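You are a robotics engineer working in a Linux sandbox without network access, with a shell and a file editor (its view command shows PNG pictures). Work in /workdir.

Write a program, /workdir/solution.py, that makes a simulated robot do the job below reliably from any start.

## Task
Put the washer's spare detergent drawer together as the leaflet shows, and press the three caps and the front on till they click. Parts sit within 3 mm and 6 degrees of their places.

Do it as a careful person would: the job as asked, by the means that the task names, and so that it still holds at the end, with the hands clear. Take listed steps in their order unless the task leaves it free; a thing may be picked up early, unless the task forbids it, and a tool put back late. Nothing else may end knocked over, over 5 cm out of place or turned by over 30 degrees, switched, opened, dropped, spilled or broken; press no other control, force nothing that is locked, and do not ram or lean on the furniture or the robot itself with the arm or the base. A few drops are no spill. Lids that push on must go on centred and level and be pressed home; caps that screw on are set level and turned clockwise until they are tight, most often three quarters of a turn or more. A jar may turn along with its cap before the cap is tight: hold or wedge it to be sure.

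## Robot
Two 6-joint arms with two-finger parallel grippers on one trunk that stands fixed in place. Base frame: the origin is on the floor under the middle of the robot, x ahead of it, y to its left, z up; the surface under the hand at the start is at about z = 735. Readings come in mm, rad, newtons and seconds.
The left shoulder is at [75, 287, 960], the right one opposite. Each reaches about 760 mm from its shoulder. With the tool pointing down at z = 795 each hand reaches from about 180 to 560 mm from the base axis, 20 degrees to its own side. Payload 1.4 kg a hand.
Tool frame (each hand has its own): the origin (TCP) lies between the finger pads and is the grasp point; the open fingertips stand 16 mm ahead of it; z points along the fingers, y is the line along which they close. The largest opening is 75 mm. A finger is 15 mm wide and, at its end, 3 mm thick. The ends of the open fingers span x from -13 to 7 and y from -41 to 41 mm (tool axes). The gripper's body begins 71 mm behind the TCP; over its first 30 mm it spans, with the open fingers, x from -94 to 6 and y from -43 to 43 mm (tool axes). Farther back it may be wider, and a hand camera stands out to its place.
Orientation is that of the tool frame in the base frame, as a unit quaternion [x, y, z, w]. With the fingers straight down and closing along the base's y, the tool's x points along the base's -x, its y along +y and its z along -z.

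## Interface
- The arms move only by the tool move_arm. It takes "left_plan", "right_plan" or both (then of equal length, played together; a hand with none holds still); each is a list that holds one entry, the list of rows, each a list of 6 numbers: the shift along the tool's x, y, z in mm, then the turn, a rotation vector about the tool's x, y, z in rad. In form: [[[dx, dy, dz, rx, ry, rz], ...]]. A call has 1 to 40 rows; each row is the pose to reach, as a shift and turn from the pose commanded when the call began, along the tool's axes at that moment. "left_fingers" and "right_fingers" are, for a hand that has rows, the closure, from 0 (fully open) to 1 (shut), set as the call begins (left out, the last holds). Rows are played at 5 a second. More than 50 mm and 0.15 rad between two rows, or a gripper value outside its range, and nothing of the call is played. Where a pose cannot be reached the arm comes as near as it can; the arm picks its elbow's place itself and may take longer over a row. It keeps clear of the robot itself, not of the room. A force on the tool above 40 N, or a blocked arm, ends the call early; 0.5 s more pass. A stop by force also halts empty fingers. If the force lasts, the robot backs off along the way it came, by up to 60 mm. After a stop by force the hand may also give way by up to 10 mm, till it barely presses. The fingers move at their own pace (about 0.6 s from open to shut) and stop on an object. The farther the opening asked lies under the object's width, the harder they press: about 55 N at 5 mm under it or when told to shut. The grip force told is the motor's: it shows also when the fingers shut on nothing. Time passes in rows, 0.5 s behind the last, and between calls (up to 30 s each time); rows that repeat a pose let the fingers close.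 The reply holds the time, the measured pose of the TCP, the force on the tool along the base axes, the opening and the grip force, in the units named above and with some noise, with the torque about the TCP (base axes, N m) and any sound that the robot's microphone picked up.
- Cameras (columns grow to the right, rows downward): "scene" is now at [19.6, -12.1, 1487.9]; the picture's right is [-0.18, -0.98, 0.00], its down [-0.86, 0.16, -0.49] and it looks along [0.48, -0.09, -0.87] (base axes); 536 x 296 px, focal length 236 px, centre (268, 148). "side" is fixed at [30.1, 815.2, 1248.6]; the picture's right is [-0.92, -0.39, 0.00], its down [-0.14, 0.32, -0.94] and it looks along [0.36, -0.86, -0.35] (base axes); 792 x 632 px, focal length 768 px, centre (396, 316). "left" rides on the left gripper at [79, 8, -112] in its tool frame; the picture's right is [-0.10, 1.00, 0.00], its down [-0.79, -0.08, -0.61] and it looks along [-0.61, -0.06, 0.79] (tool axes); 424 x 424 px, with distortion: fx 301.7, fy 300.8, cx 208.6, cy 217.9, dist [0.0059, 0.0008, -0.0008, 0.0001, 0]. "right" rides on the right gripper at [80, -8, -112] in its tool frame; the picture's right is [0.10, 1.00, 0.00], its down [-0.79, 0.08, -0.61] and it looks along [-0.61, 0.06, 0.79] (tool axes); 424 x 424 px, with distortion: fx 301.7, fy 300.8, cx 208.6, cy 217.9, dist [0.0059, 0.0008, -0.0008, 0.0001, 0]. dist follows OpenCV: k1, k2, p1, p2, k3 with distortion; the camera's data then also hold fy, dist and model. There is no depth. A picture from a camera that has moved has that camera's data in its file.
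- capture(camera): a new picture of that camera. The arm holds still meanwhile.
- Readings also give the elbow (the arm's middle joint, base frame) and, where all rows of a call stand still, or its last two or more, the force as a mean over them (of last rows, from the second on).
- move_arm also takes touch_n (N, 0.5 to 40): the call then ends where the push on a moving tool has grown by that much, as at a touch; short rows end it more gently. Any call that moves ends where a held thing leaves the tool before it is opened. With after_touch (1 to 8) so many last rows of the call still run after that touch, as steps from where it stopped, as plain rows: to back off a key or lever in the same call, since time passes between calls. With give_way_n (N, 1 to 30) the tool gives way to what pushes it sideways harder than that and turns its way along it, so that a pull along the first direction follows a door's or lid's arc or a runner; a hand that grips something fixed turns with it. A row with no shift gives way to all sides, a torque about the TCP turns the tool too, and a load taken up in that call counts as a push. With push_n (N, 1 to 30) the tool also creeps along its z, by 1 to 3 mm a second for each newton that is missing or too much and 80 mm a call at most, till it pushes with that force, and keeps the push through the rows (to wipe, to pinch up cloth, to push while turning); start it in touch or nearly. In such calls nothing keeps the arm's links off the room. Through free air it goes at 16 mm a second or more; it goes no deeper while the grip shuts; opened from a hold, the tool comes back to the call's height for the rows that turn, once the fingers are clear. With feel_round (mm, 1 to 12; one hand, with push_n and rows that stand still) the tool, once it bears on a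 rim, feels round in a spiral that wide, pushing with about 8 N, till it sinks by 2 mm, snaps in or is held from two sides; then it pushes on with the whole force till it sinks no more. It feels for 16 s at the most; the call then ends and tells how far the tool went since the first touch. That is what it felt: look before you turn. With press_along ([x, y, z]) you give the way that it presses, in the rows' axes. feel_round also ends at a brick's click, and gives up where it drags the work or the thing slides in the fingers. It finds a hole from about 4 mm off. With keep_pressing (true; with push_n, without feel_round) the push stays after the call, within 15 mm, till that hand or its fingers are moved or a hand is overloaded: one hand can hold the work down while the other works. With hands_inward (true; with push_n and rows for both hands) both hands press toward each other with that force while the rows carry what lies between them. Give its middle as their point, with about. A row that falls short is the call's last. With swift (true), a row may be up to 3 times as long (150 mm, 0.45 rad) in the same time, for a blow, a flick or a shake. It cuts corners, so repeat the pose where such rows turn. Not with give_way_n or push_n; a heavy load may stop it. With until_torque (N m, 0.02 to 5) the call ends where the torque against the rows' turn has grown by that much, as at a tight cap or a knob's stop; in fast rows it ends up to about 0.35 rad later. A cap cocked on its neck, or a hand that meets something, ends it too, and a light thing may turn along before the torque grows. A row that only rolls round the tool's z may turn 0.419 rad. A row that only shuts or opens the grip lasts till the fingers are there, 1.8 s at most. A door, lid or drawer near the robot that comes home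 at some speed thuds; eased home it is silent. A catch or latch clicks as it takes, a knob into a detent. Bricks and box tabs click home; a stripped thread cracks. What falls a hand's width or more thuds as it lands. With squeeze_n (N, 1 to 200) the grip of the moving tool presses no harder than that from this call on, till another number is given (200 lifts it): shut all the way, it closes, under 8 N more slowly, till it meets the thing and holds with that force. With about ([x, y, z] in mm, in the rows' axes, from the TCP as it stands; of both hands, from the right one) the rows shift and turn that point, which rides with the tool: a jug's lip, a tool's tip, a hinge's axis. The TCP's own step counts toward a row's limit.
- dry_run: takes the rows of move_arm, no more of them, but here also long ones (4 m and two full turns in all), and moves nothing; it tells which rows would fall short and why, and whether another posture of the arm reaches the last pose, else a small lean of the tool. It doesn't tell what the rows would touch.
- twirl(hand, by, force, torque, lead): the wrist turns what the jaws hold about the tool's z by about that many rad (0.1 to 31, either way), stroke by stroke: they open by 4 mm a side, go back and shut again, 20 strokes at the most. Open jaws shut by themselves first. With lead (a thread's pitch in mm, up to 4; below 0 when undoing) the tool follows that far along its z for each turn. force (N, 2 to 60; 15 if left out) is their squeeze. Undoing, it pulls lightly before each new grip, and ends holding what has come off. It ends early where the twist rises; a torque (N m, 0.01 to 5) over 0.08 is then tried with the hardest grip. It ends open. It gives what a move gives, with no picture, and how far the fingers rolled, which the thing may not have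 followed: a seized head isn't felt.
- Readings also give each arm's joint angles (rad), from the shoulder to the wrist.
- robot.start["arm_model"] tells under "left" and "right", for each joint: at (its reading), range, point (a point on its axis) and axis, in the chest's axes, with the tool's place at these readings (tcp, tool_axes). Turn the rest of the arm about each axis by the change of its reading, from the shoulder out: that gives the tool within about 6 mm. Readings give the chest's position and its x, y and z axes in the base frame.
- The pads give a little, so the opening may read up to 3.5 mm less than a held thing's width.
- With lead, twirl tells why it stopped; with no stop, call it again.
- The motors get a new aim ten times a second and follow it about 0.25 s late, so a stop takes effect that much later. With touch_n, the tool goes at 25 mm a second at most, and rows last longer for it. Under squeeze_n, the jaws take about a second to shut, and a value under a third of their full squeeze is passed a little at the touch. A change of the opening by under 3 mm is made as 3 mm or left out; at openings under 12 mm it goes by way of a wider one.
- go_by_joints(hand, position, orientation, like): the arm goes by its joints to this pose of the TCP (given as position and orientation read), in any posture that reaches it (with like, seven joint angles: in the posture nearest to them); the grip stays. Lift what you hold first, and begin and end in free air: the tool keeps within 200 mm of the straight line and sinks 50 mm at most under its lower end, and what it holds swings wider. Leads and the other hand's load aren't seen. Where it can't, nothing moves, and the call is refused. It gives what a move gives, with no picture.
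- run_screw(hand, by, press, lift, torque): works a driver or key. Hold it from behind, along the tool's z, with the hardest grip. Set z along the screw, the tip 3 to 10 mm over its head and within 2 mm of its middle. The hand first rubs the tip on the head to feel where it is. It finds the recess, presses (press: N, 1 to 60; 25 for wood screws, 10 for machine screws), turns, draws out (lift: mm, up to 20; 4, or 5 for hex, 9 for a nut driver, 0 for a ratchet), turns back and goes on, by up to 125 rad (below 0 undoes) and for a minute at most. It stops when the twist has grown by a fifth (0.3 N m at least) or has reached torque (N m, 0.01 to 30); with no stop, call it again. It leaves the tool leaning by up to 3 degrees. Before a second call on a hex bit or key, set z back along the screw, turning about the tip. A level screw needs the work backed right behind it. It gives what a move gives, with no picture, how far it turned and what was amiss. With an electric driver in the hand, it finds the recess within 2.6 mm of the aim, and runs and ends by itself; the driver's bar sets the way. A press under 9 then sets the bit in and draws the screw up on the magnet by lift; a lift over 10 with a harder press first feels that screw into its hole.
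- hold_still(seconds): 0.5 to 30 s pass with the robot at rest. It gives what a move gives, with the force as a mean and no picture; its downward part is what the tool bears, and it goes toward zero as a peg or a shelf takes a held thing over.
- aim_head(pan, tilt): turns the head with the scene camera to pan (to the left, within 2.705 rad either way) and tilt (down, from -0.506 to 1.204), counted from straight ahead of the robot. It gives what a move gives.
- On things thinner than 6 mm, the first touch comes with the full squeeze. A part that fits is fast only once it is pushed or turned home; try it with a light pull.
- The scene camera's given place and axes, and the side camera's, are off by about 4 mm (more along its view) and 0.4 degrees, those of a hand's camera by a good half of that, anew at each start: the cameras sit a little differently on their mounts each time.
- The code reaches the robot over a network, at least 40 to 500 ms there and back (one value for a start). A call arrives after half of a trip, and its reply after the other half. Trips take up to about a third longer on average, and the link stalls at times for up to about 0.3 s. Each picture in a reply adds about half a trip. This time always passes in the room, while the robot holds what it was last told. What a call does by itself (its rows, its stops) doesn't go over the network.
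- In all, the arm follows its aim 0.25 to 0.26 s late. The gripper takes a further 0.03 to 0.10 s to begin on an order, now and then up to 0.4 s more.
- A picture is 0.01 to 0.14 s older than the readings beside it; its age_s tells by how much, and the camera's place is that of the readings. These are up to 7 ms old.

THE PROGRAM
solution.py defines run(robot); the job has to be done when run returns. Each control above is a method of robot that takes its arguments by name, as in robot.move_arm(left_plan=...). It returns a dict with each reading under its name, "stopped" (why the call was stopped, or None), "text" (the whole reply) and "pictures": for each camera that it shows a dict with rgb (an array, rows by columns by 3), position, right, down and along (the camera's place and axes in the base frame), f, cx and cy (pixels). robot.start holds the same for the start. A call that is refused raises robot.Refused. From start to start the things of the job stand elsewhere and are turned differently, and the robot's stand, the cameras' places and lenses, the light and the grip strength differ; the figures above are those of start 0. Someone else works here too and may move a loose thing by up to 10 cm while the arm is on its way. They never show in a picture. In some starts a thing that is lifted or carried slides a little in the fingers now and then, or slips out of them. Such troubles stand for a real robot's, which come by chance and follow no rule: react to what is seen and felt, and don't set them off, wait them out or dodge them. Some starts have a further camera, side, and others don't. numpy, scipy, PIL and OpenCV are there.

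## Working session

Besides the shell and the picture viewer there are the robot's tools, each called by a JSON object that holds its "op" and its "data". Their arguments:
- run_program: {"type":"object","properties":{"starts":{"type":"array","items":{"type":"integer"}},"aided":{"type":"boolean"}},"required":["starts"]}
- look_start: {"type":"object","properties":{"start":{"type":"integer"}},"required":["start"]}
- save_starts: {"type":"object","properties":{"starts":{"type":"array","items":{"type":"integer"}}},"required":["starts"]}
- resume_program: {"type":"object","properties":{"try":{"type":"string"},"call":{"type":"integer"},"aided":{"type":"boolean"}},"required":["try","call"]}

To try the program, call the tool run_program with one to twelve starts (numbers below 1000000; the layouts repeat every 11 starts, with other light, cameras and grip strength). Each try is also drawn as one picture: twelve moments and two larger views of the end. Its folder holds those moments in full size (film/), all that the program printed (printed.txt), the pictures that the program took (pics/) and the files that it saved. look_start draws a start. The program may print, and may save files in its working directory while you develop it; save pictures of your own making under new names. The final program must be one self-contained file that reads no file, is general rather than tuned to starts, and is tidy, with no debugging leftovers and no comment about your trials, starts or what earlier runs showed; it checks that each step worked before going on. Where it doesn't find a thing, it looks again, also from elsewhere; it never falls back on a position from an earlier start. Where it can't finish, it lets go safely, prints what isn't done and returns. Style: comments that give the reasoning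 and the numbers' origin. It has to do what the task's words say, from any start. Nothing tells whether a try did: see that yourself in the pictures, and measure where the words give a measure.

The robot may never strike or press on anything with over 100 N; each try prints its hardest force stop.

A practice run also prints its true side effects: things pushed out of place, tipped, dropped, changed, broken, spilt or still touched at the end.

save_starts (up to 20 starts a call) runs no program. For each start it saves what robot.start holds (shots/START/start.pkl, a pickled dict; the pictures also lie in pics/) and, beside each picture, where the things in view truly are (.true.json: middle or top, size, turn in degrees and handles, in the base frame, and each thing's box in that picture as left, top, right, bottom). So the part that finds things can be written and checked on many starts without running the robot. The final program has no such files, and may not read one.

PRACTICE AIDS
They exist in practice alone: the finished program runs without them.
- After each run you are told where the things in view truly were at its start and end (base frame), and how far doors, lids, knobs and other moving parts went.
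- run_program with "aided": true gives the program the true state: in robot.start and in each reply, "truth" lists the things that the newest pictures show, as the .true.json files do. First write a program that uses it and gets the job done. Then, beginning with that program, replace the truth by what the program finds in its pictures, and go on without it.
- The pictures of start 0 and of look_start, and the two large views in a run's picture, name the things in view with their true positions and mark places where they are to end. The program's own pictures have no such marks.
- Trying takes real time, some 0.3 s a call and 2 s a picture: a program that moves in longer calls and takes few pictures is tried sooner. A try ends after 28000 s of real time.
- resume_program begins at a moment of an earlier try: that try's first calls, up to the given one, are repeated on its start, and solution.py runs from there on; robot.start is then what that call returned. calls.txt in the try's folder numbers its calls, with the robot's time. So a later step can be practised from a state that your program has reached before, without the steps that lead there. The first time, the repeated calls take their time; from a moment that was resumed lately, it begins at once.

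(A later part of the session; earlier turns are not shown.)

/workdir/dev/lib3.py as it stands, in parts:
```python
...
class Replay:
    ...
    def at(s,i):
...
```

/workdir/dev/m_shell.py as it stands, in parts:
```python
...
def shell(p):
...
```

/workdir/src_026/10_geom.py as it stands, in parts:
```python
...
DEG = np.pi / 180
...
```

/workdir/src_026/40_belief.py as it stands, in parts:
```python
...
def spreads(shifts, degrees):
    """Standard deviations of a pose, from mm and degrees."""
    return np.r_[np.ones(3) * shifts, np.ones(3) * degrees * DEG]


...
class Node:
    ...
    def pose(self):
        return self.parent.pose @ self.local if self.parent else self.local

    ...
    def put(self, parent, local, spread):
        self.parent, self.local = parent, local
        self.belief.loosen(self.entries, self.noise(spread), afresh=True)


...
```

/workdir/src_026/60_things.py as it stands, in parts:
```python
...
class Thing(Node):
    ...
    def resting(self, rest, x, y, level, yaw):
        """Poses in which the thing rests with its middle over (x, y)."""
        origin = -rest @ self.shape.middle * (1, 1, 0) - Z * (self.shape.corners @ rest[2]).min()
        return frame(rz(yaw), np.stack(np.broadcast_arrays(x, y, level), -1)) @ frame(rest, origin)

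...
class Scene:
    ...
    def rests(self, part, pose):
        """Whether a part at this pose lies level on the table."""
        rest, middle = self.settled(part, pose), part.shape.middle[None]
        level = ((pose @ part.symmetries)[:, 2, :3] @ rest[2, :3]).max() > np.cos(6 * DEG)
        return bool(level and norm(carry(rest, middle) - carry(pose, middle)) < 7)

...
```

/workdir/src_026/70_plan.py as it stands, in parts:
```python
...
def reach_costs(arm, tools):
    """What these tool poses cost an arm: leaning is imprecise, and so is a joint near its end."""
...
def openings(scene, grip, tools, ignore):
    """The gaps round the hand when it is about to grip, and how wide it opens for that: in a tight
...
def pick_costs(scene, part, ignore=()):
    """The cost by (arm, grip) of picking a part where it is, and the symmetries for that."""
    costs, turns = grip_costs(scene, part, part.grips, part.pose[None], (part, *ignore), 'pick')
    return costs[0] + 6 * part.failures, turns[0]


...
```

```bash
cd /workdir && for s in 23 24 25 27 28; do echo "== $s"; grep -E "DROPPED|TROUBLE|BLOCKED|PART|hop|gripped|stood" runs/025_start$s/log.txt | cut -c1-150 | awk '/PART (green|yellow|blue)/{exit} {print}' | head -48; done; cat dev/vj.py
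```

```text
== 23
 16   54   hop shell right 3.0 3 22 lean 0 last True [320.   0. 735.]
 25   82    gripped 2.8 3 [ 0.6  0.7 -0.2 -0.2 -0.1  0.2]
 39  114 PART first divider
 41  121   hop first divider right 1.5 2.7 22.0 lean 0 last True [284.  51. 738.]
 47  135    gripped 2.3 2.7 [ 0.9 -0.1 -1.2 -0.1  0.2  0.2]
 54  150 DROPPED first divider [287.3, 45.8, 858.9] width 0.0
 55  151 TROUBLE the right arm halted: forced drop
 62  177 PART second divider
 64  185   hop second divider right 1.6 2.7 22.0 lean 0 last True [292. -33. 738.]
 71  200    gripped 2.3 2.7 [ 1.9  0.8  0.5 -0.3  0.3 -0. ]
 76  210 DROPPED second divider [469.0, -334.7, 872.7] width 0.0
 77  211 TROUBLE the right arm halted: forced drop
 84  236 PART first divider
 84  236 BLOCKED the first divider can't be gripped
 84  236 TROUBLE there is no room for the drawer
 86  246 PART second divider
 86  246   hop second divider right 38.5 29.4 37.4 lean 28 last True [ 487. -515.  736.]
 94  272    gripped 29.0 29.4 [ 3.   0.9  2.7 -0.1  0.1  0.3]
115  325    stood up [  7.2  -0.1   6.8  -0.2 -10.3  -0.3] 48.0
153  430 PART first divider
153  430 BLOCKED the first divider can't be gripped
153  430 TROUBLE there is no room for the drawer
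155  439 PART first divider
155  439 BLOCKED the first divider can't be gripped
155  439 TROUBLE there is no room for the drawer
157  448 PART first divider
157  448 BLOCKED the first divider can't be gripped
157  448 TROUBLE there is no room for the drawer
159  456 PART first divider
159  456 BLOCKED the first divider can't be gripped
159  456 TROUBLE there is no room for the drawer
== 24
 16   50   hop shell left 4.3 3 22 lean 0 last True [310.   0. 735.]
 24   74    gripped 2.8 3 [ 1.2 -1.1  0.4  0.2 -0.1 -0.2]
 38  104 PART second divider
 40  112   hop second divider right 2.3 2.7 22.0 lean 0 last True [346.  26. 738.]
 46  124    gripped 2.2 2.7 [ 0.9  0.3  0.8  0.1  0.2 -0.2]
 55  139 DROPPED second divider [336.7, 30.3, 839.7] width 0.0
 56  140 TROUBLE the right arm halted: forced drop
 63  165 PART first divider
 65  174   hop first divider right 8.9 2.7 22.0 lean 15 last True [339. -57. 738.]
 73  189    gripped 2.3 2.7 [ 0.7 -1.6  0.3  0.3  0.2 -0.1]
 80  200 DROPPED first divider [334.2, -56.9, 858.1] width 0.0
 81  201 TROUBLE the right arm halted: forced drop
 90  241 PART first divider
 90  241   hop first divider right 61.4 56.8 74.8 lean 56 last False [ 364. -246.  736.]
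 98  268    gripped 0.0 56.8 [ 8.8 -2.7  4.4  0.2  0.2  0. ]
100  273 TROUBLE the part isn't rightly between the fingers
103  282 PART second divider
103  282   hop second divider left 45.4 55.9 73.9 lean 13 last False [388. 300. 736.]
107  297   hop second divider left 54.9 55.9 73.9 lean 4 last False [388. 300. 736.]
119  332    gripped 0.0 55.9 [ 2.6  0.3  0.1 -0.3  0.5  0.1]
121  337 TROUBLE the part isn't rightly between the fingers
124  344 PART first divider
126  358   hop first divider right 67.5 55.9 73.9 lean 3 last False [ 448. -260.  736.]
138  393    gripped 0.0 55.9 [ 0.5  1.3 -2.5 -0.4  0.  -0.1]
140  398 TROUBLE the part isn't rightly between the fingers
143  405 PART second divider
145  417   hop second divider left 46.4 55.9 73.9 lean 13 last False [388. 300. 736.]
157  453    gripped 0.0 55.9 [-2.5  2.1  0.1 -0.6 -0.7  0. ]
159  458 TROUBLE the part isn't rightly between the fingers
162  465 PART first divider
164  477 BLOCKED the first divider can't be gripped
164  477 TROUBLE there is no room for the drawer
167  500 PART second divider
169  513 BLOCKED the second divider can't be gripped
169  513 TROUBLE there is no room for the drawer
172  537 PART first divider
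174  548   hop first divider right 46.8 55.9 73.9 lean 3 last False [ 448. -260.  736.]
186  584    gripped 0.0 55.9 [ 0.7  3.5 -1.4 -0.7  0.1 -0.1]
188  588 TROUBLE the part isn't rightly between the fingers
191  596 PART second divider
191  596   hop second divider left 57.0 55.9 73.9 lean 16 last False [368. 300. 736.]
195  612   hop second divider left 50.2 55.9 73.9 lean 13 last False [368. 300. 736.]
207  648    gripped 0.0 55.9 [-4.2  1.5 -2.6 -0.  -0.8 -0.2]
209  652 TROUBLE the part isn't rightly between the fingers
212  660 PART first divider
214  672   hop first divider right 48.4 55.9 73.9 lean 17 last False [ 420. -288.  736.]
226  708    gripped 0.0 55.9 [-1.4  2.4  0.7 -0.5 -0.6  0.1]
228  713 TROUBLE the part isn't rightly between the fingers
== 25
 16   49   hop shell left 6.4 3 22 lean 15 last True [280. -40. 735.]
 27   76    gripped 2.9 3 [-0.  -2.  -1.4  0.  -0.3  0.2]
 34   93 TROUBLE the left arm halted: out of reach
 40  108 BLOCKED the shell can't be gripped
 51  138   hop shell left 6.5 3 22 lean 15 last True [280. -40. 735.]
 61  163    gripped 2.9 3 [ 1.8 -1.7 -0.4 -0.1  0.   0.2]
 77  202 PART first divider
 79  209   hop first divider right 1.0 2.7 22.0 lean 1 last True [319. -87. 738.]
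 89  225    gripped 2.3 2.7 [ 0.8 -0.2 -0.5 -0.2  0.1  0.1]
 99  245 DROPPED first divider [318.9, -93.0, 853.9] width 0.0
100  246 TROUBLE the right arm halted: forced drop
107  270 PART second divider
109  278   hop second divider right 1.2 2.7 22.0 lean 0 last True [311.  -3. 738.]
120  296    gripped 2.3 2.7 [ 1.7 -1.3  0.2 -0.   0.3  0.3]
125  306 DROPPED second divider [410.4, -247.0, 896.1] width 0.0
126  306 TROUBLE the right arm halted: forced drop
174  594 TROUBLE the second divider is not to be seen
177  610 PART second divider
204  766   hop second divider left 53.8 55.9 73.9 lean 56 last False [446.   4. 745.]
212  808   hop second divider left 57.8 31.7 49.7 lean 51 last False [446.   4. 745.]
214  822   hop second divider left 37.9 29.4 47.4 lean 42 last True [383. 314. 736.]
227  880 BLOCKED the second divider can't be gripped
232  907 PART first divider
232  907   hop first divider right 21.2 29.4 47.4 lean 9 last True [ 374. -189.  736.]
244  936    gripped 29.0 29.4 [-1.3 -0.4  7.4  0.1  0.   0. ]
266  984 TROUBLE the first divider hasn't come upright
270  993 TROUBLE the right arm halted: stopped in row 17 (right hand): the held thing left the tool; the commanded pose is now the measured one
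277 1016 PART first divider
277 1016   hop first divider right 27.5 29.4 47.4 lean 4 last True [ 468. -444.  736.]
290 1046    gripped 29.3 29.4 [ 1.5  1.   2.5 -0.4  0.2  0.1]
311 1099 TROUBLE the first divider hasn't come upright
327 1140 PART second divider
327 1140   hop second divider left 76.5 56.8 74.8 lean 47 last False [320. 388. 736.]
334 1173   hop second divider left 46.3 56.8 74.8 lean 55 last False [320. 388. 736.]
346 1208    gripped 0.0 56.8 [ 1.9  0.6  3.  -0.9  0.2 -0.1]
348 1213 TROUBLE the part isn't rightly between the fingers
351 1222 PART first divider
351 1222   hop first divider right 21.0 29.4 47.4 lean 1 last True [ 467. -444.  736.]
364 1253    gripped 29.0 29.4 [ 1.7  0.2  4.1  0.   0.5 -0.1]
384 1303 TROUBLE the first divider hasn't come upright
400 1345 PART second divider
403 1359 BLOCKED the second divider can't be gripped
408 1386 PART first divider
408 1386   hop first divider right 20.5 29.4 47.4 lean 1 last True [ 467. -444.  736.]
418 1414    gripped 29.0 29.4 [ 1.5 -1.7  3.7  0.5  0.4 -0. ]
438 1465    stood up [  6.4  -0.1   6.5  -1.4 -10.5   2.2] 47.0
462 1528 PART second divider
462 1528 BLOCKED the second divider can't be gripped
== 27
 16   52   hop shell left 4.7 3 22 lean 0 last True [310.   0. 735.]
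 24   74    gripped 2.7 3 [-0.2  0.4  0.2 -0.1 -0.1 -0. ]
 29   82 DROPPED shell [422.2, 296.0, 835.5] width 0.0
 30   83 TROUBLE the left arm halted: forced drop
 37   98   hop shell left 4.7 3 22 lean 0 last True [310.   0. 735.]
 47  123    gripped 2.7 3 [ 0.5  1.4  0.2 -0.2  0.1 -0.2]
 62  161 PART second divider
 64  170   hop second divider right 4.2 2.7 22.0 lean 0 last True [340.  35. 738.]
 70  182    gripped 2.4 2.7 [-1.2  0.5 -0.4 -0.2 -0.   0.1]
 77  196 DROPPED second divider [338.1, 33.5, 831.3] width 0.0
 78  197 TROUBLE the right arm halted: forced drop
 85  223 PART first divider
 87  232   hop first divider right 9.0 2.7 22.0 lean 15 last True [354. -47. 738.]
 96  249    gripped 2.1 2.7 [ 0.7  0.3 -0.3  0.1  0.  -0.1]
101  259 DROPPED first divider [350.6, -48.5, 859.4] width 0.0
102  260 TROUBLE the right arm halted: forced drop
109  286 PART first divider
109  286   hop first divider right 38.3 29.4 47.4 lean 29 last True [ 519. -130.  736.]
121  319    gripped 0.0 29.4 [ 0.6 -4.5  6.2 -0.  -0.   0.2]
123  323 TROUBLE the part isn't rightly between the fingers
126  330 PART second divider
126  330 BLOCKED the second divider can't be gripped
126  330 TROUBLE there is no room for the drawer
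128  341 PART first divider
130  356   hop first divider right 19.8 29.4 47.4 lean 14 last True [ 499. -130.  736.]
137  384    gripped 29.4 29.4 [-1.1 -2.1  6.5  0.1  0.1  0.3]
157  432    stood up [ 5.9  0.1 -1.7  0.3 -4.4 -0.6] 42.0
179  493 PART second divider
179  493   hop second divider left 41.6 56.8 74.8 lean 3 last False [480. 232. 745.]
191  526    gripped 2.4 56.8 [ -3.6  -6.4 -12.7   1.4  -0.5  -0.5]
193  531 TROUBLE the part isn't rightly between the fingers
196  538 PART second divider
198  550   hop second divider right 23.5 29.4 47.4 lean 7 last True [ 519. -130.  736.]
206  593 BLOCKED the second divider can't be gripped
206  593   hop second divider left 11.6 2.7 22.0 lean 24 last True [364. 333. 767.]
210  627 TROUBLE the second divider can't be gripped
214  640 PART second divider
214  640   hop second divider left 48.2 55.9 73.9 lean 50 last False [508. 260. 745.]
227  714 BLOCKED the second divider can't be gripped
227  714 TROUBLE there is no room for the drawer
230  738 PART second divider
230  738   hop second divider left 28.9 29.4 37.4 lean 4 last True [421. 270. 736.]
243  770    gripped 28.8 29.4 [ 1.7 -0.3  5.3 -0.1  0.2  0.3]
261  820 TROUBLE the left arm halted: stopped in row 19 (left hand): the held thing left the tool; the commanded pose is now the measured one
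== 28
 16   54   hop shell right 5.2 3 22 lean 30 last True [280.  20. 735.]
 27   86    gripped 2.7 3 [ 0.4 -0.  -0.1 -0.2  0.1  0.2]
 41  120 PART first divider
 43  128   hop first divider right 1.0 2.7 22.0 lean 1 last True [313. -34. 738.]
 49  141    gripped 2.3 2.7 [ 0.8 -0.3 -0.1  0.   0.5 -0. ]
 56  156 DROPPED first divider [303.6, -34.9, 851.9] width 0.0
 57  157 TROUBLE the right arm halted: forced drop
 64  184 PART second divider
 66  192   hop second divider right 1.0 2.7 22.0 lean 0 last True [313.  51. 738.]
 73  207    gripped 2.3 2.7 [ 0.9 -0.3 -0.7 -0.2  0.2  0.2]
 95  263 PART first divider
 95  263   hop first divider left 64.9 29.4 47.4 lean 36 last False [524.  -6. 745.]
108  300    gripped 0.0 29.4 [ 1.1  7.3  6.3 -0.2 -0.1 -0.2]
110  305 TROUBLE the part isn't rightly between the fingers
113  313 PART first divider
115  326 BLOCKED the first divider can't be gripped
115  326 TROUBLE there is no room for the drawer
118  349 PART first divider
118  349 BLOCKED the first divider can't be gripped
118  349 TROUBLE there is no room for the drawer
120  358 PART first divider
120  358 BLOCKED the first divider can't be gripped
120  358 TROUBLE there is no room for the drawer
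122  367 PART first divider
122  367 BLOCKED the first divider can't be gripped
122  367 TROUBLE there is no room for the drawer
# vj.py "RUN:START:i,j ..." cols [x0,y0,x1,y1] [scale]: montage of the annotated pictures a dev run saved
import sys,glob,cv2,numpy as np
box=list(map(int,sys.argv[3].split(','))) if len(sys.argv)>3 else [0,0,848,620]; k=float(sys.argv[4]) if len(sys.argv)>4 else 1; ims=[]
for spec in sys.argv[1].split():
    run,st,idx=spec.split(':'); fs={int(f[-7:-4]):f for f in glob.glob('/workdir/runs/%03d_start%s/v[0-9][0-9][0-9].jpg'%(int(run),st))}
    for i in map(int,idx.split(',')):
        i=min(fs,key=lambda j:abs(j-i)); im=cv2.imread(fs[i])
        if im.shape[:2]!=(620,848): im=cv2.resize(im,(848,620))
        im=cv2.resize(im[box[1]:box[3],box[0]:box[2]],None,fx=k,fy=k,interpolation=cv2.INTER_AREA); cv2.putText(im,'%s:%d'%(st,i),(2,22),0,0.7,(255,0,255),2); ims.append(im)
c=int(sys.argv[2]); ims+=[ims[0]*0]*(-len(ims)%c)
cv2.imwrite('/workdir/m.png',np.vstack([np.hstack(ims[i:i+c]) for i in range(0,len(ims),c)]))
```

```bash
cd /workdir && for r in runs/0{15,16,17,18,19,20,21,22,23}_*; do [ -f $r/log.txt ] && awk -v r=$r '/PART/{p=$0} /hop /{h=$0} /left the tool/ && /TROUBLE/{print r, "|", h, "|", substr($0,1,60)}' $r/log.txt; done | cut -c1-200
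```

```text
runs/015_start15 |  16   47   hop shell left 28.9 3 lean 15 last True [290.   0. 735.] |  25   71 TROUBLE the left arm halted: stopped in row 7 (left
runs/015_start17 | 212  498   hop green insert left 20.8 56 lean 20 last False [ 460. -100.  744.] | 232  540 TROUBLE the left arm halted: stopped in row 28 (lef
runs/015_start17 | 498 1138   hop yellow cap right 22.8 23.6 lean 40 last False [460.  40. 744.] | 511 1166 TROUBLE the right arm halted: stopped in row 6 (rig
runs/015_start18 | 818 2269   hop front right 1.6 26.6 lean 0 last True [ 349. -102.  737.] | 829 2297 TROUBLE the right arm halted: stopped in row 16 (ri
runs/015_start20 | 124  308   hop yellow insert left 1.7 56 lean 0 last True [352. -39. 738.] | 133  326 TROUBLE the left arm halted: stopped in row 9 (left
runs/015_start20 | 142  347   hop green insert right 55.6 70.4 lean 42 last False [ 309. -380.  763.] | 154  385 TROUBLE the right arm halted: stopped in row 7 (rig
runs/015_start20 | 185  482   hop yellow insert left 3.9 56 lean 1 last True [365. -40. 738.] | 199  513 TROUBLE the left arm halted: stopped in row 9 (left
runs/015_start20 | 413 1033   hop green cap right 21.0 23.6 lean 38 last False [ 360. -420.  735.] | 426 1062 TROUBLE the right arm halted: stopped in row 6 (rig
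runs/016_start24 | 106  275   hop second divider right 29.6 29.4 47.4 lean 45 last True [ 424. -274.  736.] | 118  301 TROUBLE the right arm halted: stopped in row 22 (ri
runs/016_start25 |  39  109   hop first divider right 31.8 29.4 47.4 lean 45 last True [474.  84. 745.] |  51  138 TROUBLE the right arm halted: stopped in row 33 (ri
runs/016_start28 | 168  482   hop first divider left 8.2 29.4 47.4 lean 0 last True [421. 389. 737.] | 203  579 TROUBLE the left arm halted: stopped in row 6 (left
runs/020_start26 | 105  300   hop first divider left 11.2 29.4 47.4 lean 1 last True [562. 357. 736.] | 117  335 TROUBLE the left arm halted: stopped in row 7 (left
runs/021_start32 | 433  993   hop green cap right 28.9 23.6 42.0 lean 37 last False [ 360. -420.  735.] | 446 1023 TROUBLE the right arm halted: stopped in row 5 (rig
runs/021_start37 | 674 1729   hop front left 1.9 26.6 54.0 lean 1 last True [268. 104. 739.] | 681 1746 TROUBLE the left arm halted: stopped in row 3 (left
runs/021_start38 | 505 1206   hop front left 22.1 26.6 54.0 lean 45 last False [324. 459. 735.] | 516 1237 TROUBLE the left arm halted: stopped in row 31 (lef
runs/023_start48 | 236  579   hop blue insert left 2.8 56 75 lean 0 last True [240.  47. 739.] | 250  617 TROUBLE the left arm halted: stopped in row 7 (left
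runs/023_start49 | 546 1182   hop front left 22.0 26.6 54.0 lean 45 last False [344. 459. 735.] | 561 1218 TROUBLE the left arm halted: stopped in row 32 (lef
runs/023_start55 | 104  252   hop yellow insert left 1.6 56 75 lean 1 last True [248. -73. 738.] | 115  272 TROUBLE the left arm halted: stopped in row 9 (left
runs/023_start55 | 276  566   hop yellow insert left 1.7 56 75 lean 1 last True [252. -68. 738.] | 289  593 TROUBLE the left arm halted: stopped in row 6 (left
runs/023_start57 | 107  259   hop green insert left 1.6 56 75 lean 1 last True [267. -75. 739.] | 120  285 TROUBLE the left arm halted: stopped in row 8 (left
runs/023_start58 |  16   49   hop shell left 7.0 3 22 lean 15 last True [280.   0. 735.] |  28   76 TROUBLE the left arm halted: stopped in row 7 (left
```

```bash
cd /workdir && python3 dev/vj.py "25:23:58,60 25:24:105,126,145,174 25:28:60,97,115 25:27:82,126,200" 4 100,0,748,480 0.62
```

```text
(no output)
```

View /workdir/m.png

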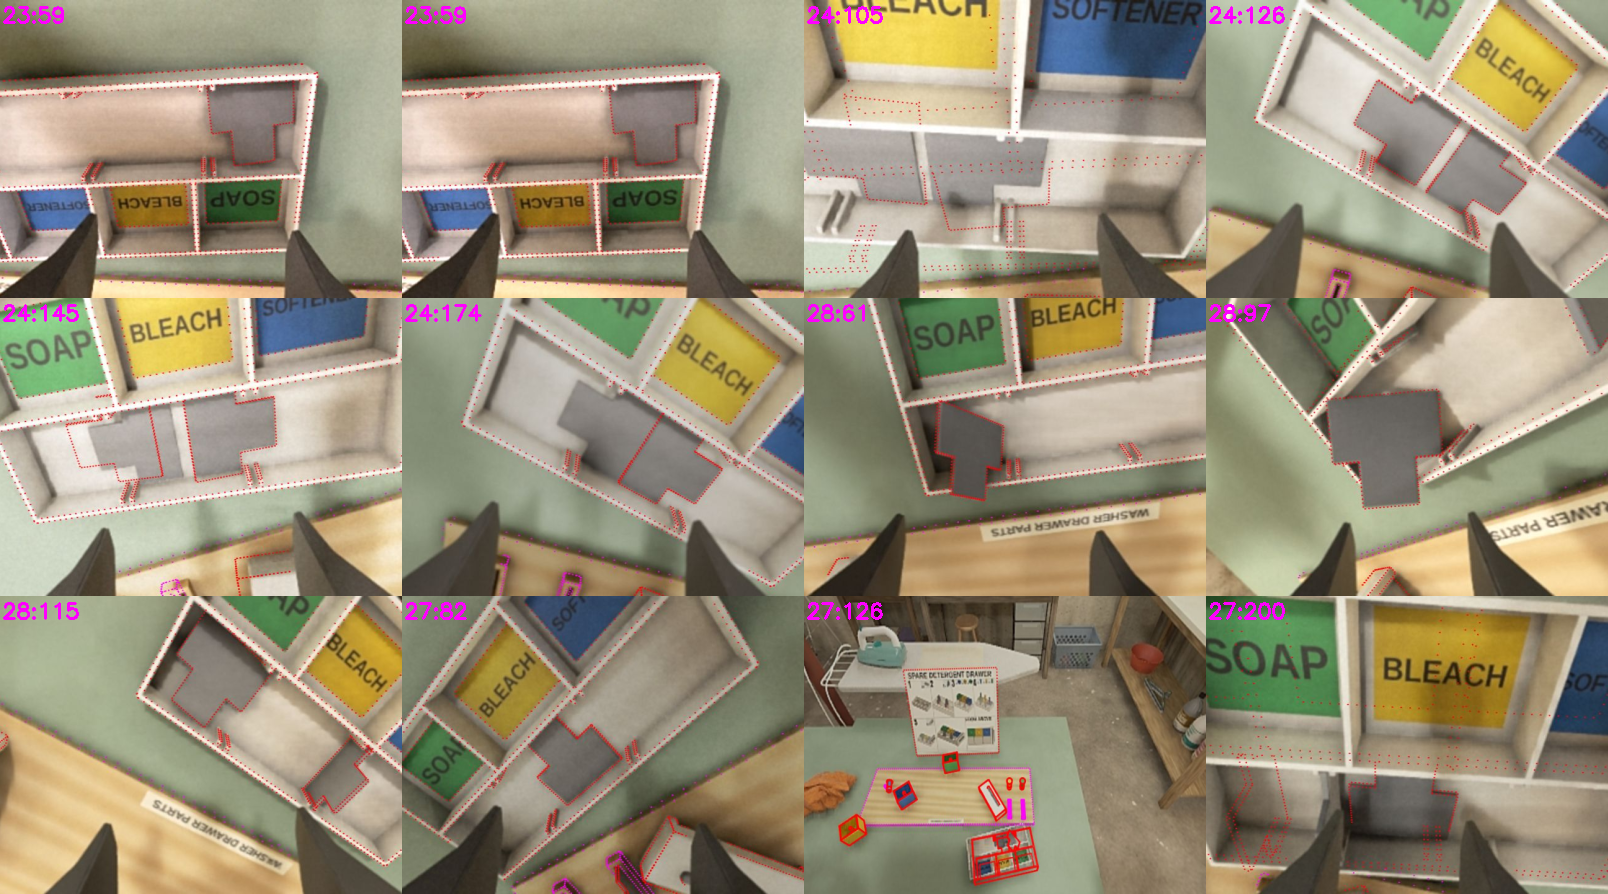

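```bash
cd /workdir && sed -n 120,318p src/50_arm.py
```

```text
    def forward(self, q):
        """The tool's pose as it is read at these joint angles."""
        lean = link_angles(q)
        out = 20 + np.sin(lean) @ (UPPER_ARM, FOREARM, WRIST)
        up = np.cos(lean) @ (UPPER_ARM, FOREARM, WRIST)
        axes = rz(q[..., 0]) @ ry(lean[..., 2] - np.pi) @ rx(q[..., 4]) @ DOWN @ rz(q[..., 5])
        wrist = np.stack([out * np.cos(q[..., 0]), out * np.sin(q[..., 0]), up], -1)
        return frame(axes, self.base + wrist + axes @ TCP)

    def backward(self, pose):
        """Joint angles that read as this pose; out of reach, the elbow comes out straight."""
        x, y, z = np.moveaxis(pose[..., :3, 3] - pose[..., :3, :3] @ TCP - self.base, -1, 0)
        azimuth = np.arctan2(y, x)
        axes = rz(-azimuth) @ pose[..., :3, :3]
        lean = np.arctan2(axes[..., 0, 2], axes[..., 2, 2]) % (2 * np.pi)
        out, up = np.hypot(x, y) - 20 - WRIST * np.sin(lean), z - WRIST * np.cos(lean)
        cosine = (out ** 2 + up ** 2 - UPPER_ARM ** 2 - FOREARM ** 2) / (2 * UPPER_ARM * FOREARM)
        knee = np.arccos(np.clip(cosine, -1, 1))
        shoulder = np.arctan2(out, up) - np.arctan2(FOREARM * np.sin(knee), UPPER_ARM + FOREARM * np.cos(knee))
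        return np.stack([azimuth, shoulder, knee + BEND, lean - shoulder - knee - BEND,
                         np.arcsin(np.clip(axes[..., 1, 2], -1, 1)),
                         np.arctan2(axes[..., 1, 0], axes[..., 1, 1])], -1)

    def slack(self, q):
        """The angle left to the nearest joint limit, or to an elbow that is nearly straight."""
        to_limits = np.minimum(q - self.limits[0], self.limits[1] - q).min(-1)
        return np.minimum(to_limits, q[..., 2] - BEND - 0.3)

    def joint_error(self, q, error):
        return (error[..., self.OFFSET] + error[..., self.SAG] * weight_torque(q)
                + error[..., self.PLAY] * self.heading + error[..., self.CHANCE])

    def true_pose(self, q, error=None):
        error = self.error if error is None else error
        pose, drift = self.forward(q + self.joint_error(q, error)), error[..., self.DRIFT]
        return frame(turn(drift[..., 3:]) @ pose[..., :3, :3], pose[..., :3, 3] + drift[..., :3])

    def solve(self, pose):
        """The readings at which the tool truly has this pose."""
        drift = self.error[self.DRIFT]
        q = self.backward(frame(turn(-drift[3:]) @ pose[..., :3, :3], pose[..., :3, 3] - drift[:3]))
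        return q - self.joint_error(q - self.joint_error(q, self.error), self.error)

    @property
    def pose(self):
        return self.true_pose(self.q)

    def slope(self):
        slope = np.zeros((6, len(self.belief.covariance)))
        nudged = self.true_pose(self.q, self.error + 1e-5 * np.eye(30))
        slope[:, self.entries] = to_step(inverse(self.pose) @ nudged).T / 1e-5
        return slope

    def correct(self, step):
        self.error = self.error + step

    def note(self, reply):
        """Takes new readings. The error model fits only nearby: it loses 1 mm in 20 degrees."""
        before, self.reply = self.q, reply
        self.snapped |= any(sound in str(reply.get('heard')) for sound in ('snap', 'click'))
        change = self.q - before
        moved = np.abs(change) > 0.25 * DEG
        self.error[self.CHANCE[moved]] = 0
        self.belief.loosen(self.entries[self.CHANCE[moved]], np.diag(self.SPREAD[self.CHANCE[moved]] ** 2), True)
        self.belief.loosen(self.entries[self.DRIFT], np.diag(spreads(1, 0.15) ** 2) * norm(change) / (20 * DEG))
        self.heading = np.where(moved, np.sign(change), self.heading)

    def play(self, rows, width=None, **options):
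        """Commands these joint angles one after the other."""
        goals = self.forward(np.clip(rows, self.limits[0] + DEG, self.limits[1] - DEG))
        poses = []
        for a, b in zip([self.command, *goals], goals):
            # A row may be 50 mm and 0.15 rad long.
            step = to_step(inverse(a) @ b)
            count = 1 + int(max(norm(step[:3]) / 48, norm(step[3:]) / 0.145))
            poses += list(between(a, b, np.arange(1, count + 1) / count))
        if width is not None:
            options[self.side + '_fingers'] = float(np.clip(1 - width / FULL_WIDTH, 0, 1))
        for first in range(0, len(poses), 40):
            part = np.array(poses[first:first + 40])
            plan = to_step(inverse(self.command) @ part).round(5).tolist()
            self.note(self.robot.move_arm(**{self.side + '_plan': [plan]}, **options))
            self.command = part[-1]
            REPLY(self)  # DEV
            if self.reply['stopped'] or 'out of reach' in self.reply['text']:
                reason = self.reply['stopped'] or 'out of reach'
                self.reset_command()
                raise Trouble(f'the {self.side} arm halted: {reason}')
            if self.held and not self.holding:
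                raise Trouble(f'the {self.held.name} slipped out of the fingers')

    def reset_command(self):
        """After a halt the command is unknown; going by joints to the present pose sets it anew."""
        self.command = self.read_pose()
        try:
            self.note(self.robot.go_by_joints(
                hand=self.side, position=self.command[:3, 3].tolist(), like=self.reply[self.side + '_joint angles'],
                orientation=Rotation.from_matrix(self.command[:3, :3]).as_quat().tolist()))
        except self.robot.Refused:
            pass

    def bend(self, q, force, point):
        """What to add to the joints' commands for a downward force at this point of the tool."""
        heights = carry(self.forward(q[..., None, :] + 1e-5 * np.eye(7, 6)), point[None])[..., 0, 2]
        return force * (heights[..., 6:] - heights[..., :6]) / 1e-5 / STIFFNESS

    def carrying(self, q):
        """Commands that keep the joints at these angles under the held thing's weight."""
        if not self.held:
            return q
        return q - self.bend(q, self.held.weight, carry(self.held.local, self.held.shape.middle[None])[0])

    def move(self, way, width=None, speed=40.):
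        """Goes through these joint angles at `speed` mm a row, leading each joint by its friction."""
        way = densify([self.q, *way])
        poses = self.forward(way)
        steps = to_step(inverse(poses[:-1]) @ poses[1:])
        # 0.003 rad of turn count as one mm of way.
        length = np.cumsum(np.r_[0, np.maximum(norm(steps[:, :3], axis=1), norm(steps[:, 3:], axis=1) / 0.003)])
        count = 2 + int(length[-1] / speed)
        share = np.convolve(np.ones(count) / count, (0.3, 0.4, 0.2, 0.1)).cumsum()      # eased in and out
        rows = np.transpose([np.interp(share * length[-1], length, joint) for joint in way.T])
        lead = friction(rows) * np.clip(np.diff(rows, axis=0, prepend=way[:1]) / (0.05 * DEG), -1, 1)
        lead[-3:] = lead[-4]
        rows = self.carrying(rows)
        self.play([*(rows + lead), rows[-1] + lead[-1], rows[-1]], width)

    def line(self, *poses, speed=15.):
        """Goes straight from pose to pose."""
        legs = [between(a, b, np.linspace(0, 1, 6)[1:]) for a, b in zip([self.pose, *poses], poses)]
        self.move(self.solve(np.concatenate(legs)), speed=speed)

    def creep(self, pose):
        """Takes up what friction left of a move. It differs from friction() by up to a half, so the
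        joints that lag are led a little more each time, till they give."""
        for share in 0.5, 0.7, 0.9, 1.1, 1.3:
            LOG('   creep', (to_step(inverse(pose) @ self.pose) / spreads(1, 1)).round(1), ((self.solve(pose) - self.q) / DEG).round(2))  # DEV
            if norm(self.pose[:3, 3] - pose[:3, 3]) < 1.5:
                break
            goal = self.solve(pose)
            lead = share * friction(goal) * np.clip((goal - self.q) / (0.25 * DEG), -1, 1)
            self.play([goal + lead, goal + lead, goal + lead, goal])

    def settle(self, pose, point, within, tries=2):
        """Brings `point` of the tool to its place in `pose`, coming from 2 cm higher up.

        Friction leaves a joint anywhere within a degree of its command, but the same slow
        approach repeats to about 0.5 mm, so it is repeated with what it lacked added.
        """
        for _ in range(tries):
            goal = self.carrying(self.solve(pose))
            lead = friction(goal) * np.sign(APPROACH) + self.trim
            back = np.outer(0.6 ** np.arange(8), -2.4 * DEG * APPROACH)
            first = goal + back[0] - friction(goal) * np.sign(APPROACH)
            self.aim = goal + lead
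            self.play([(self.q + first) / 2, first, first, *(goal + back[1:] + lead), self.aim, self.aim])
            lacking = self.solve(pose) - self.q
            self.trim = np.clip(self.trim + 0.6 * np.clip(lacking, -DEG, DEG), -2 * DEG, 2 * DEG)
            miss = carry(self.pose, point[None])[0] - carry(pose, point[None])[0]
            LOG('   settle', miss.round(2), (lacking / DEG).round(2), (self.trim / DEG).round(2))  # DEV
            if np.abs(miss * (1, 1, 0.3)).max() < within and np.abs(lacking).max() < 0.6 * DEG:
                break

    def descend(self, depth):
        """Goes on from a fine approach, straight down, with the command that served there."""
        line = frame(place=np.outer((0, 0.2, 0.4, 0.6, 0.8, 1, 1), -Z * depth)) @ self.pose
        goals = self.solve(line)
        self.play(self.aim + goals[1:] - goals[0])

    def squeeze(self, force):
        """Shuts the fingers with this force (N); that takes them about a second."""
        self.play([self.backward(self.command)] * 7, 0, squeeze_n=force)

    def open(self, width):
        """Takes the command back to where the arm is, so that it won't spring, and opens the fingers."""
        self.play([self.q] * 7, width)

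    def press(self, start, way, strongest):
        """From a touch at `start`, presses the fingertips straight down till something snaps.

        The wrist is soft, so each joint is commanded ahead by the bend that the force gives it.
        The force grows by 2.5 N only while nothing yields, lest the arm shoot forward like a
        spring; once the tips have gone all the `way`, 8 N more are enough.
        """
        force, depth, tips = 4., 0., Z * FINGER[0, 0]
        while force <= strongest and not self.snapped:
            q = self.solve(shift(z=-depth - 2) @ start)
            self.play([q + self.bend(q, force - 1, tips), q + self.bend(q, force, tips)])
            before, depth = depth, max(depth, start[2, 3] - self.pose[2, 3])
            LOG('   press', force, (to_step(inverse(start) @ self.pose) / spreads(1, 1)).round(1), self.reply[self.side + '_wrist_force'], self.snapped)  # DEV
            if depth > way:
                strongest = min(strongest, force + 8)
            if depth < before + 1:
                force += 2.5
            if depth > min(way, 30) + 8:
                break
        q = self.solve(shift(z=-depth) @ start)
        self.play([q + self.bend(q, share * force, tips) for share in (0.6, 0.3, 0.1, 0)])
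```

```bash
cd /workdir && sed -n 1,119p src/50_arm.py; cat dev/lib3.py | head -70
```

```text
# -------------------------------------------------------------------- arms
# Joints: azimuth, shoulder, elbow, wrist pitch, wrist side, roll. The lengths (mm) are
# those of robot.start['arm_model'].

UPPER_ARM, FOREARM, WRIST, BEND = 264., 252.24, 74., 0.24017
TCP = np.array([44., 0, 166.2])                 # from the wrist's centre, in the tool's axes
HIGH = np.array([0, 0, 1.75, 1.25, 0, 0])       # hand drawn in, 26 cm over the table
STIFFNESS = np.array([80., 80, 80, 10, 10, 10]) * 1000      # N mm / rad, from presses on the table
APPROACH = np.array([0.5, 1, 0.6, -1.5, 0.5, 0.5])      # how the joints turn in a fine approach: about straight down
FULL_WIDTH = 75.

# A finger's cuts along the tool's z: (z, least x, thickness), from its outline in the pictures.
FINGER = np.array([(16, -6.2, 2.7), (-10.5, -27, 7.5), (-34, -50, 17.3), (-60, -95, 28)])


class Trouble(Exception):
    """A step didn't go as planned."""


class Blocked(Trouble):
    """No grip on a part leads anywhere."""

    def __init__(self, part):
        super().__init__(f'the {part.name} can\'t be gripped')
        self.part = part


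def finger_solids(width):
    solids = []
    for side in (-1, 1):
        cuts = [box(x, 5.5, side * width / 2, side * (width / 2 + thick), z, z)[::2] for z, x, thick in FINGER]
        solids += [(np.vstack(pair), GREY) for pair in zip(cuts, cuts[1:])]
    return solids


def densify(way):
    """Joint angles along a way, at most 3 degrees apart."""
    parts = [np.linspace(a, b, 2 + int(np.abs(b - a).max() / (3 * DEG)))[1:] for a, b in zip(way, way[1:])]
    return np.vstack([way[0], *parts])


def link_angles(q):
    """How far the upper arm, the forearm and the wrist lean from upright."""
    return np.cumsum(q[..., 1:4], -1) - (0, BEND, 0)


def weight_torque(q):
    """Torque of the arm's weight on each joint (N m), for links of 1.5, 1.0 and 0.9 kg."""
    lean = link_angles(q)
    torque = np.zeros(q.shape)
    torque[..., 3:0:-1] = np.cumsum((np.sin(lean) * (7.9, 4.5, 1.4))[..., ::-1], -1)
    torque[..., 4] = -0.5 * np.sin(q[..., 4]) * np.cos(lean[..., 2])
    return torque


def friction(q):
    """How far each joint trails its command while it moves (measured in free moves)."""
    return ((0.28, 0.37, 0.7, 0.55, 0.75, 0.65) + np.abs(weight_torque(q)) * (0, 0.1, 0.05, 0.3, 0.2, 0)) * DEG


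class Arm:
    """An arm's kinematics, its errors and its plain moves.

    The errors are five sets of six: joint offsets, sag under weight, a shift and turn of
    the hand along the room's axes, gear play, and what each move adds by chance. Their
    spreads come from comparing readings with pictures of the shell from many sides.
    """
    OFFSET, SAG, DRIFT, PLAY, CHANCE = np.arange(30).reshape(5, 6)
    SPREAD = np.r_[np.array([.6, 1.2, .9, 2.2, 1, 2.4, 0, .1, .1, .1, .1, 0]) * DEG,
                   spreads((6, 3, 4), (.7, .4, .4)), np.full(6, .08 * DEG), np.full(6, .04 * DEG)]

    def __init__(self, robot, side, belief):
        self.robot, self.side, self.belief = robot, side, belief
        left = side == 'left'
        self.number = 0 if left else 1
        self.base = np.array([60, 300 if left else -300, 960.])
        self.signs = np.array([-1, 1, 1, 1, 1, -1] if left else [1, 1, 1, 1, -1, 1])
        self.limits = np.sort(self.from_readings(np.transpose(robot.start['arm_model'][side]['range'])), 0)
        self.parking = HIGH + (85 * DEG * np.sign(self.base[1]), 0, 0, 0, 0, 0)
        self.reply = robot.start
        self.command = self.read_pose()
        self.heading = np.zeros(6)      # the way that each joint moved last
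        self.trim = np.zeros(6)         # what the last fine approach needed beyond friction()
        self.error = np.zeros(30)
        self.error[self.PLAY[0]] = -0.15 * DEG
        self.entries = belief.enrol(self, self.SPREAD)
        mount = inverse(self.command) @ camera_pose(robot.start['pictures'][side])
        self.camera = Camera(belief, self, mount, spreads(2.5, 0.25))
        self.aim = None                 # the command that ended the last fine approach
        self.held = self.grip = None    # the part in the fingers and the number of the grip on it
        self.snapped = False            # whether a snap was heard since this was last cleared

    def from_readings(self, angles):
        """The third of the seven readings is a dummy; the side joint reads 90 degrees when straight."""
        return (np.delete(angles, 2, -1) - (0, 0, 0, 0, np.pi / 2, 0)) * self.signs

    def read_pose(self):
        axes = Rotation.from_quat(self.reply[self.side + '_orientation']).as_matrix()
        return frame(axes, self.reply[self.side + '_position'])

    @property
    def q(self):
        return self.from_readings(self.reply[self.side + '_joint angles'])

    @property
    def width(self):
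        return self.reply[self.side + '_width']

    @property
    def holding(self):
        """Empty fingers shut to 0; the thinnest part keeps them over 2 mm apart."""
        return self.held is not None and self.width > max(1.2, self.held.grips[self.grip].width - 4)

    @property
    def slippage(self):
        """How the held part may have shifted when it slides: mostly down, and about the pinch."""
        return spreads((0.5, 0.1, 4), (2 * self.held.grips[self.grip].rock, 8, 0.3))
# replay of looks from snap.pkl
import glob,sys,pickle,time,copy
sys.path.insert(0,'/workdir/dev')
SNAP=LOG=REPLY=FOLLOWED=SEEN=lambda *a,**k:None
for f in sorted(glob.glob('/workdir/src/*.py')): exec(compile(open(f).read(),f,'exec'),globals())
from rec import records,rundir
from mont import mont
np.set_printoptions(suppress=True,linewidth=200,precision=2)
class Replay:
    class Refused(Exception): pass
    def __init__(s,tag):
        s.tag=tag; s.R=records(tag); s.start=s.decode(0); s.snaps={}
        f=open(rundir(tag)+'/snap.pkl','rb')
        while True:
            try: x=pickle.load(f)
            except EOFError: break
            s.snaps[x[0]]=x
        s.job=Job(s); s.scene=s.job.scene
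        s.R=[r for r in s.R if 'refused' not in r[2]]
    def decode(s,i):
        r=dict(s.R[i][2]); r['pictures']={k:{**p,'rgb':cv2.imdecode(p['rgb'],1)} for k,p in r.get('pictures',{}).items()}; return r
    def capture(s,camera): return s.decode(s.i)
    def aim_head(s,**k): pass
    def at(s,i):
        calls,side,things,st,cov,top,room,site,s.seek=s.snaps[i]; sc=s.scene; M=sc.belief.members
        for m,d in zip(M,st):
            for k,v in copy.deepcopy(d).items():
                if k in('parent','held'): v=None if v is None else M[v]
                if k=='failures' and np.shape(v)!=np.shape(m.failures): continue
                setattr(m,k,v)
        sc.belief.covariance=cov.copy(); sc.top=top.astype(np.float32); sc.room=room.astype(np.float32); sc.site=site if np.ndim(site)==2 else sc.shell.pose; s.i=i
        k=[p.done for p in sc.parts]
        if k!=getattr(s,'k',None): sc.take_stock(); s.k=k
        s.truth=s.R[i][2].get('truth',[])
        return sc.arms[side=='right'],[M[t] for t in things]
def truth_of(t,tr):
    w={'first':'divider','second':'divider'}.get(t.name.split()[0]); c=[x for x in tr if (w in x['name'] if w else all(k in x['name'] for k in t.name.split()))]
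    return min(c,key=lambda x:norm(x['centre']-t.centre)) if c else None
def paint(sc,view,k=2):
    im=cv2.resize(view.image.clip(0,255).astype(np.uint8)[...,::-1],None,fx=k,fy=k,interpolation=cv2.INTER_CUBIC)
    for t in sc.things:
        if not t.known: continue
        P,l,px,n,_=view.edges(t.shape,inverse(view.camera.pose)@t.pose,sc.company(view,t,t.pose))
        for p in px: cv2.circle(im,tuple(np.round(((p+0.5)*k-0.5)*16).astype(int)),9,(0,0,255) if t.colour!=WOOD else (255,0,255),-1,cv2.LINE_AA,4)
    return im
```

```bash
cd /workdir && cat dev/ed.py dev/e3.py dev/build.py; cat > dev/chan.py <<'E'
from lib3 import *
R=Replay('25:23'); sc=R.scene; i=max(k for k in R.snaps if k<=160); i=sorted(R.snaps)[12]; R.at(i)
print(sc.shell.pose[:3,3], sc.shell.done)
d=sc.dividers[0]; d.failures[:]=0
def flat(x,y,yaw): 
    p=d.resting(d.rests[0],x,y,3.,yaw*DEG); return sc.shell.pose@p
for x,y in [(-88,-30.25),(-20,-30.25),(-12,-30.25),(65,-30.25),(75,-30.25),(87,-30.25),(-81,30.7),(-6,30.7),(-12,30.7)]:
    out=[]
    for yaw in 0,90,180,270:
        d.put(None,flat(x,y,yaw),spreads(1,1)); d.known=True
        best=[]
        for n,g in enumerate(d.grips):
            if not g.sink: continue
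            tools=d.pose@d.symmetries@g.tool; tools=tools[tools[:,2,2]<-0.5]
            if not len(tools): continue
            rc=min(reach_costs(a,tools).min() for a in sc.arms)
            if np.isfinite(rc):
                gap,w=openings(sc,g,tools,[d]); best.append((round(gap[0],1),g.width,round(w[0]-g.width),round(np.arccos(-tools[0,2,2])/DEG)))
        out.append('%s %.0f'%(' '.join(map(str,max(best))),pick_costs(sc,d)[0].min()))
    print(x,y,' | '.join(out))
E
cd dev && python3 chan.py
```

```text
def sub(f,a,b,n=1):
    f='/workdir/src/'+f if '/' not in f else f
    import glob; f=glob.glob(f+'*')[0]
    s=open(f).read(); assert s.count(a)>=1,(f,a); assert n==0 or s.count(a)==1,('twice',f,a); open(f,'w').write(s.replace(a,b))
def cut(f,a,b,new):
    import glob; f=glob.glob('/workdir/src/'+f+'*')[0]; s=open(f).read(); i=s.index(a); j=s.index(b,i); open(f,'w').write(s[:i]+new+s[j:])


# experiment: lays each divider flat, then installs it
def assemble(self):
    scene = self.scene
    self.begin()
    tries = dict.fromkeys(scene.parts, 0)
    while not scene.shell.done and tries[scene.shell] < 4: bear(self.advance, [scene.shell], tries)
    for d in scene.dividers:
        LOG('LAY', d.name)
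        bear(self.set_aside, d)
        while not d.done and tries[d] < 3: bear(self.advance, [d], tries)
Job.assemble = assemble
import glob,sys,re
final='final' in sys.argv
parts=[open(f).read() for f in sorted(glob.glob('/workdir/src/*.py'))]
if final:
    s=''.join(l for l in ''.join(parts).splitlines(True) if not l.rstrip().endswith('# DEV'))
else:
    s=parts[0]+open('/workdir/dev/header.py').read()+''.join(parts[1:])
    s+='''

real_run = run
def run(robot):
    try: real_run(Recorder(robot))
    except Exception: LOG(traceback.format_exc()); print("CRASH", traceback.format_exc().splitlines()[-1])
    LOG('END cpu %.0f real %.0f' % (time.process_time(), time.time() - DEV.t0))
'''
    for a in sys.argv[1:]: s+=open(a).read()
compile(s,'solution.py','exec'); open('/workdir/solution.py','w').write(s); print(len(s.splitlines()),'lines')
[319.52  -0.21 735.03] True
-88 -30.25 -3.4 29.4 8 0 31 | -4.0 56.8 18 0 inf | -3.4 29.4 8 0 31 | -4.6 56.8 8 0 inf
-20 -30.25 -3.0 55.9 18 0 31 | -3.8 56.8 18 0 37 | -3.0 55.9 18 0 31 | 1.0 56.8 18 0 9
-12 -30.25 -3.0 55.9 18 0 31 | -3.9 29.4 18 0 35 | -3.0 55.9 18 0 31 | 0.9 56.8 18 0 9
65 -30.25 -3.0 55.9 18 0 31 | 2.9 29.4 18 0 4 | -3.0 55.9 18 0 31 | 1.0 56.8 18 0 9
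75 -30.25 -3.4 29.4 8 0 31 | 3.5 29.4 18 0 3 | -3.4 29.4 8 0 31 | 3.5 29.4 18 0 6
87 -30.25 -3.4 29.4 8 0 31 | -2.8 29.4 8 0 26 | -3.4 29.4 8 0 31 | -2.8 29.4 8 0 29
-81 30.7 -3.8 29.4 18 0 34 | 1.1 29.4 18 0 6 | -3.8 29.4 18 0 34 | -0.0 29.4 18 30 12
-6 30.7 -3.8 29.4 18 0 34 | 1.1 29.4 18 0 6 | -3.8 29.4 18 0 34 | -0.0 29.4 18 30 12
-12 30.7 -3.8 29.4 18 0 34 | -2.8 29.4 8 0 26 | -3.8 29.4 18 0 34 | -3.6 29.4 8 30 36
```

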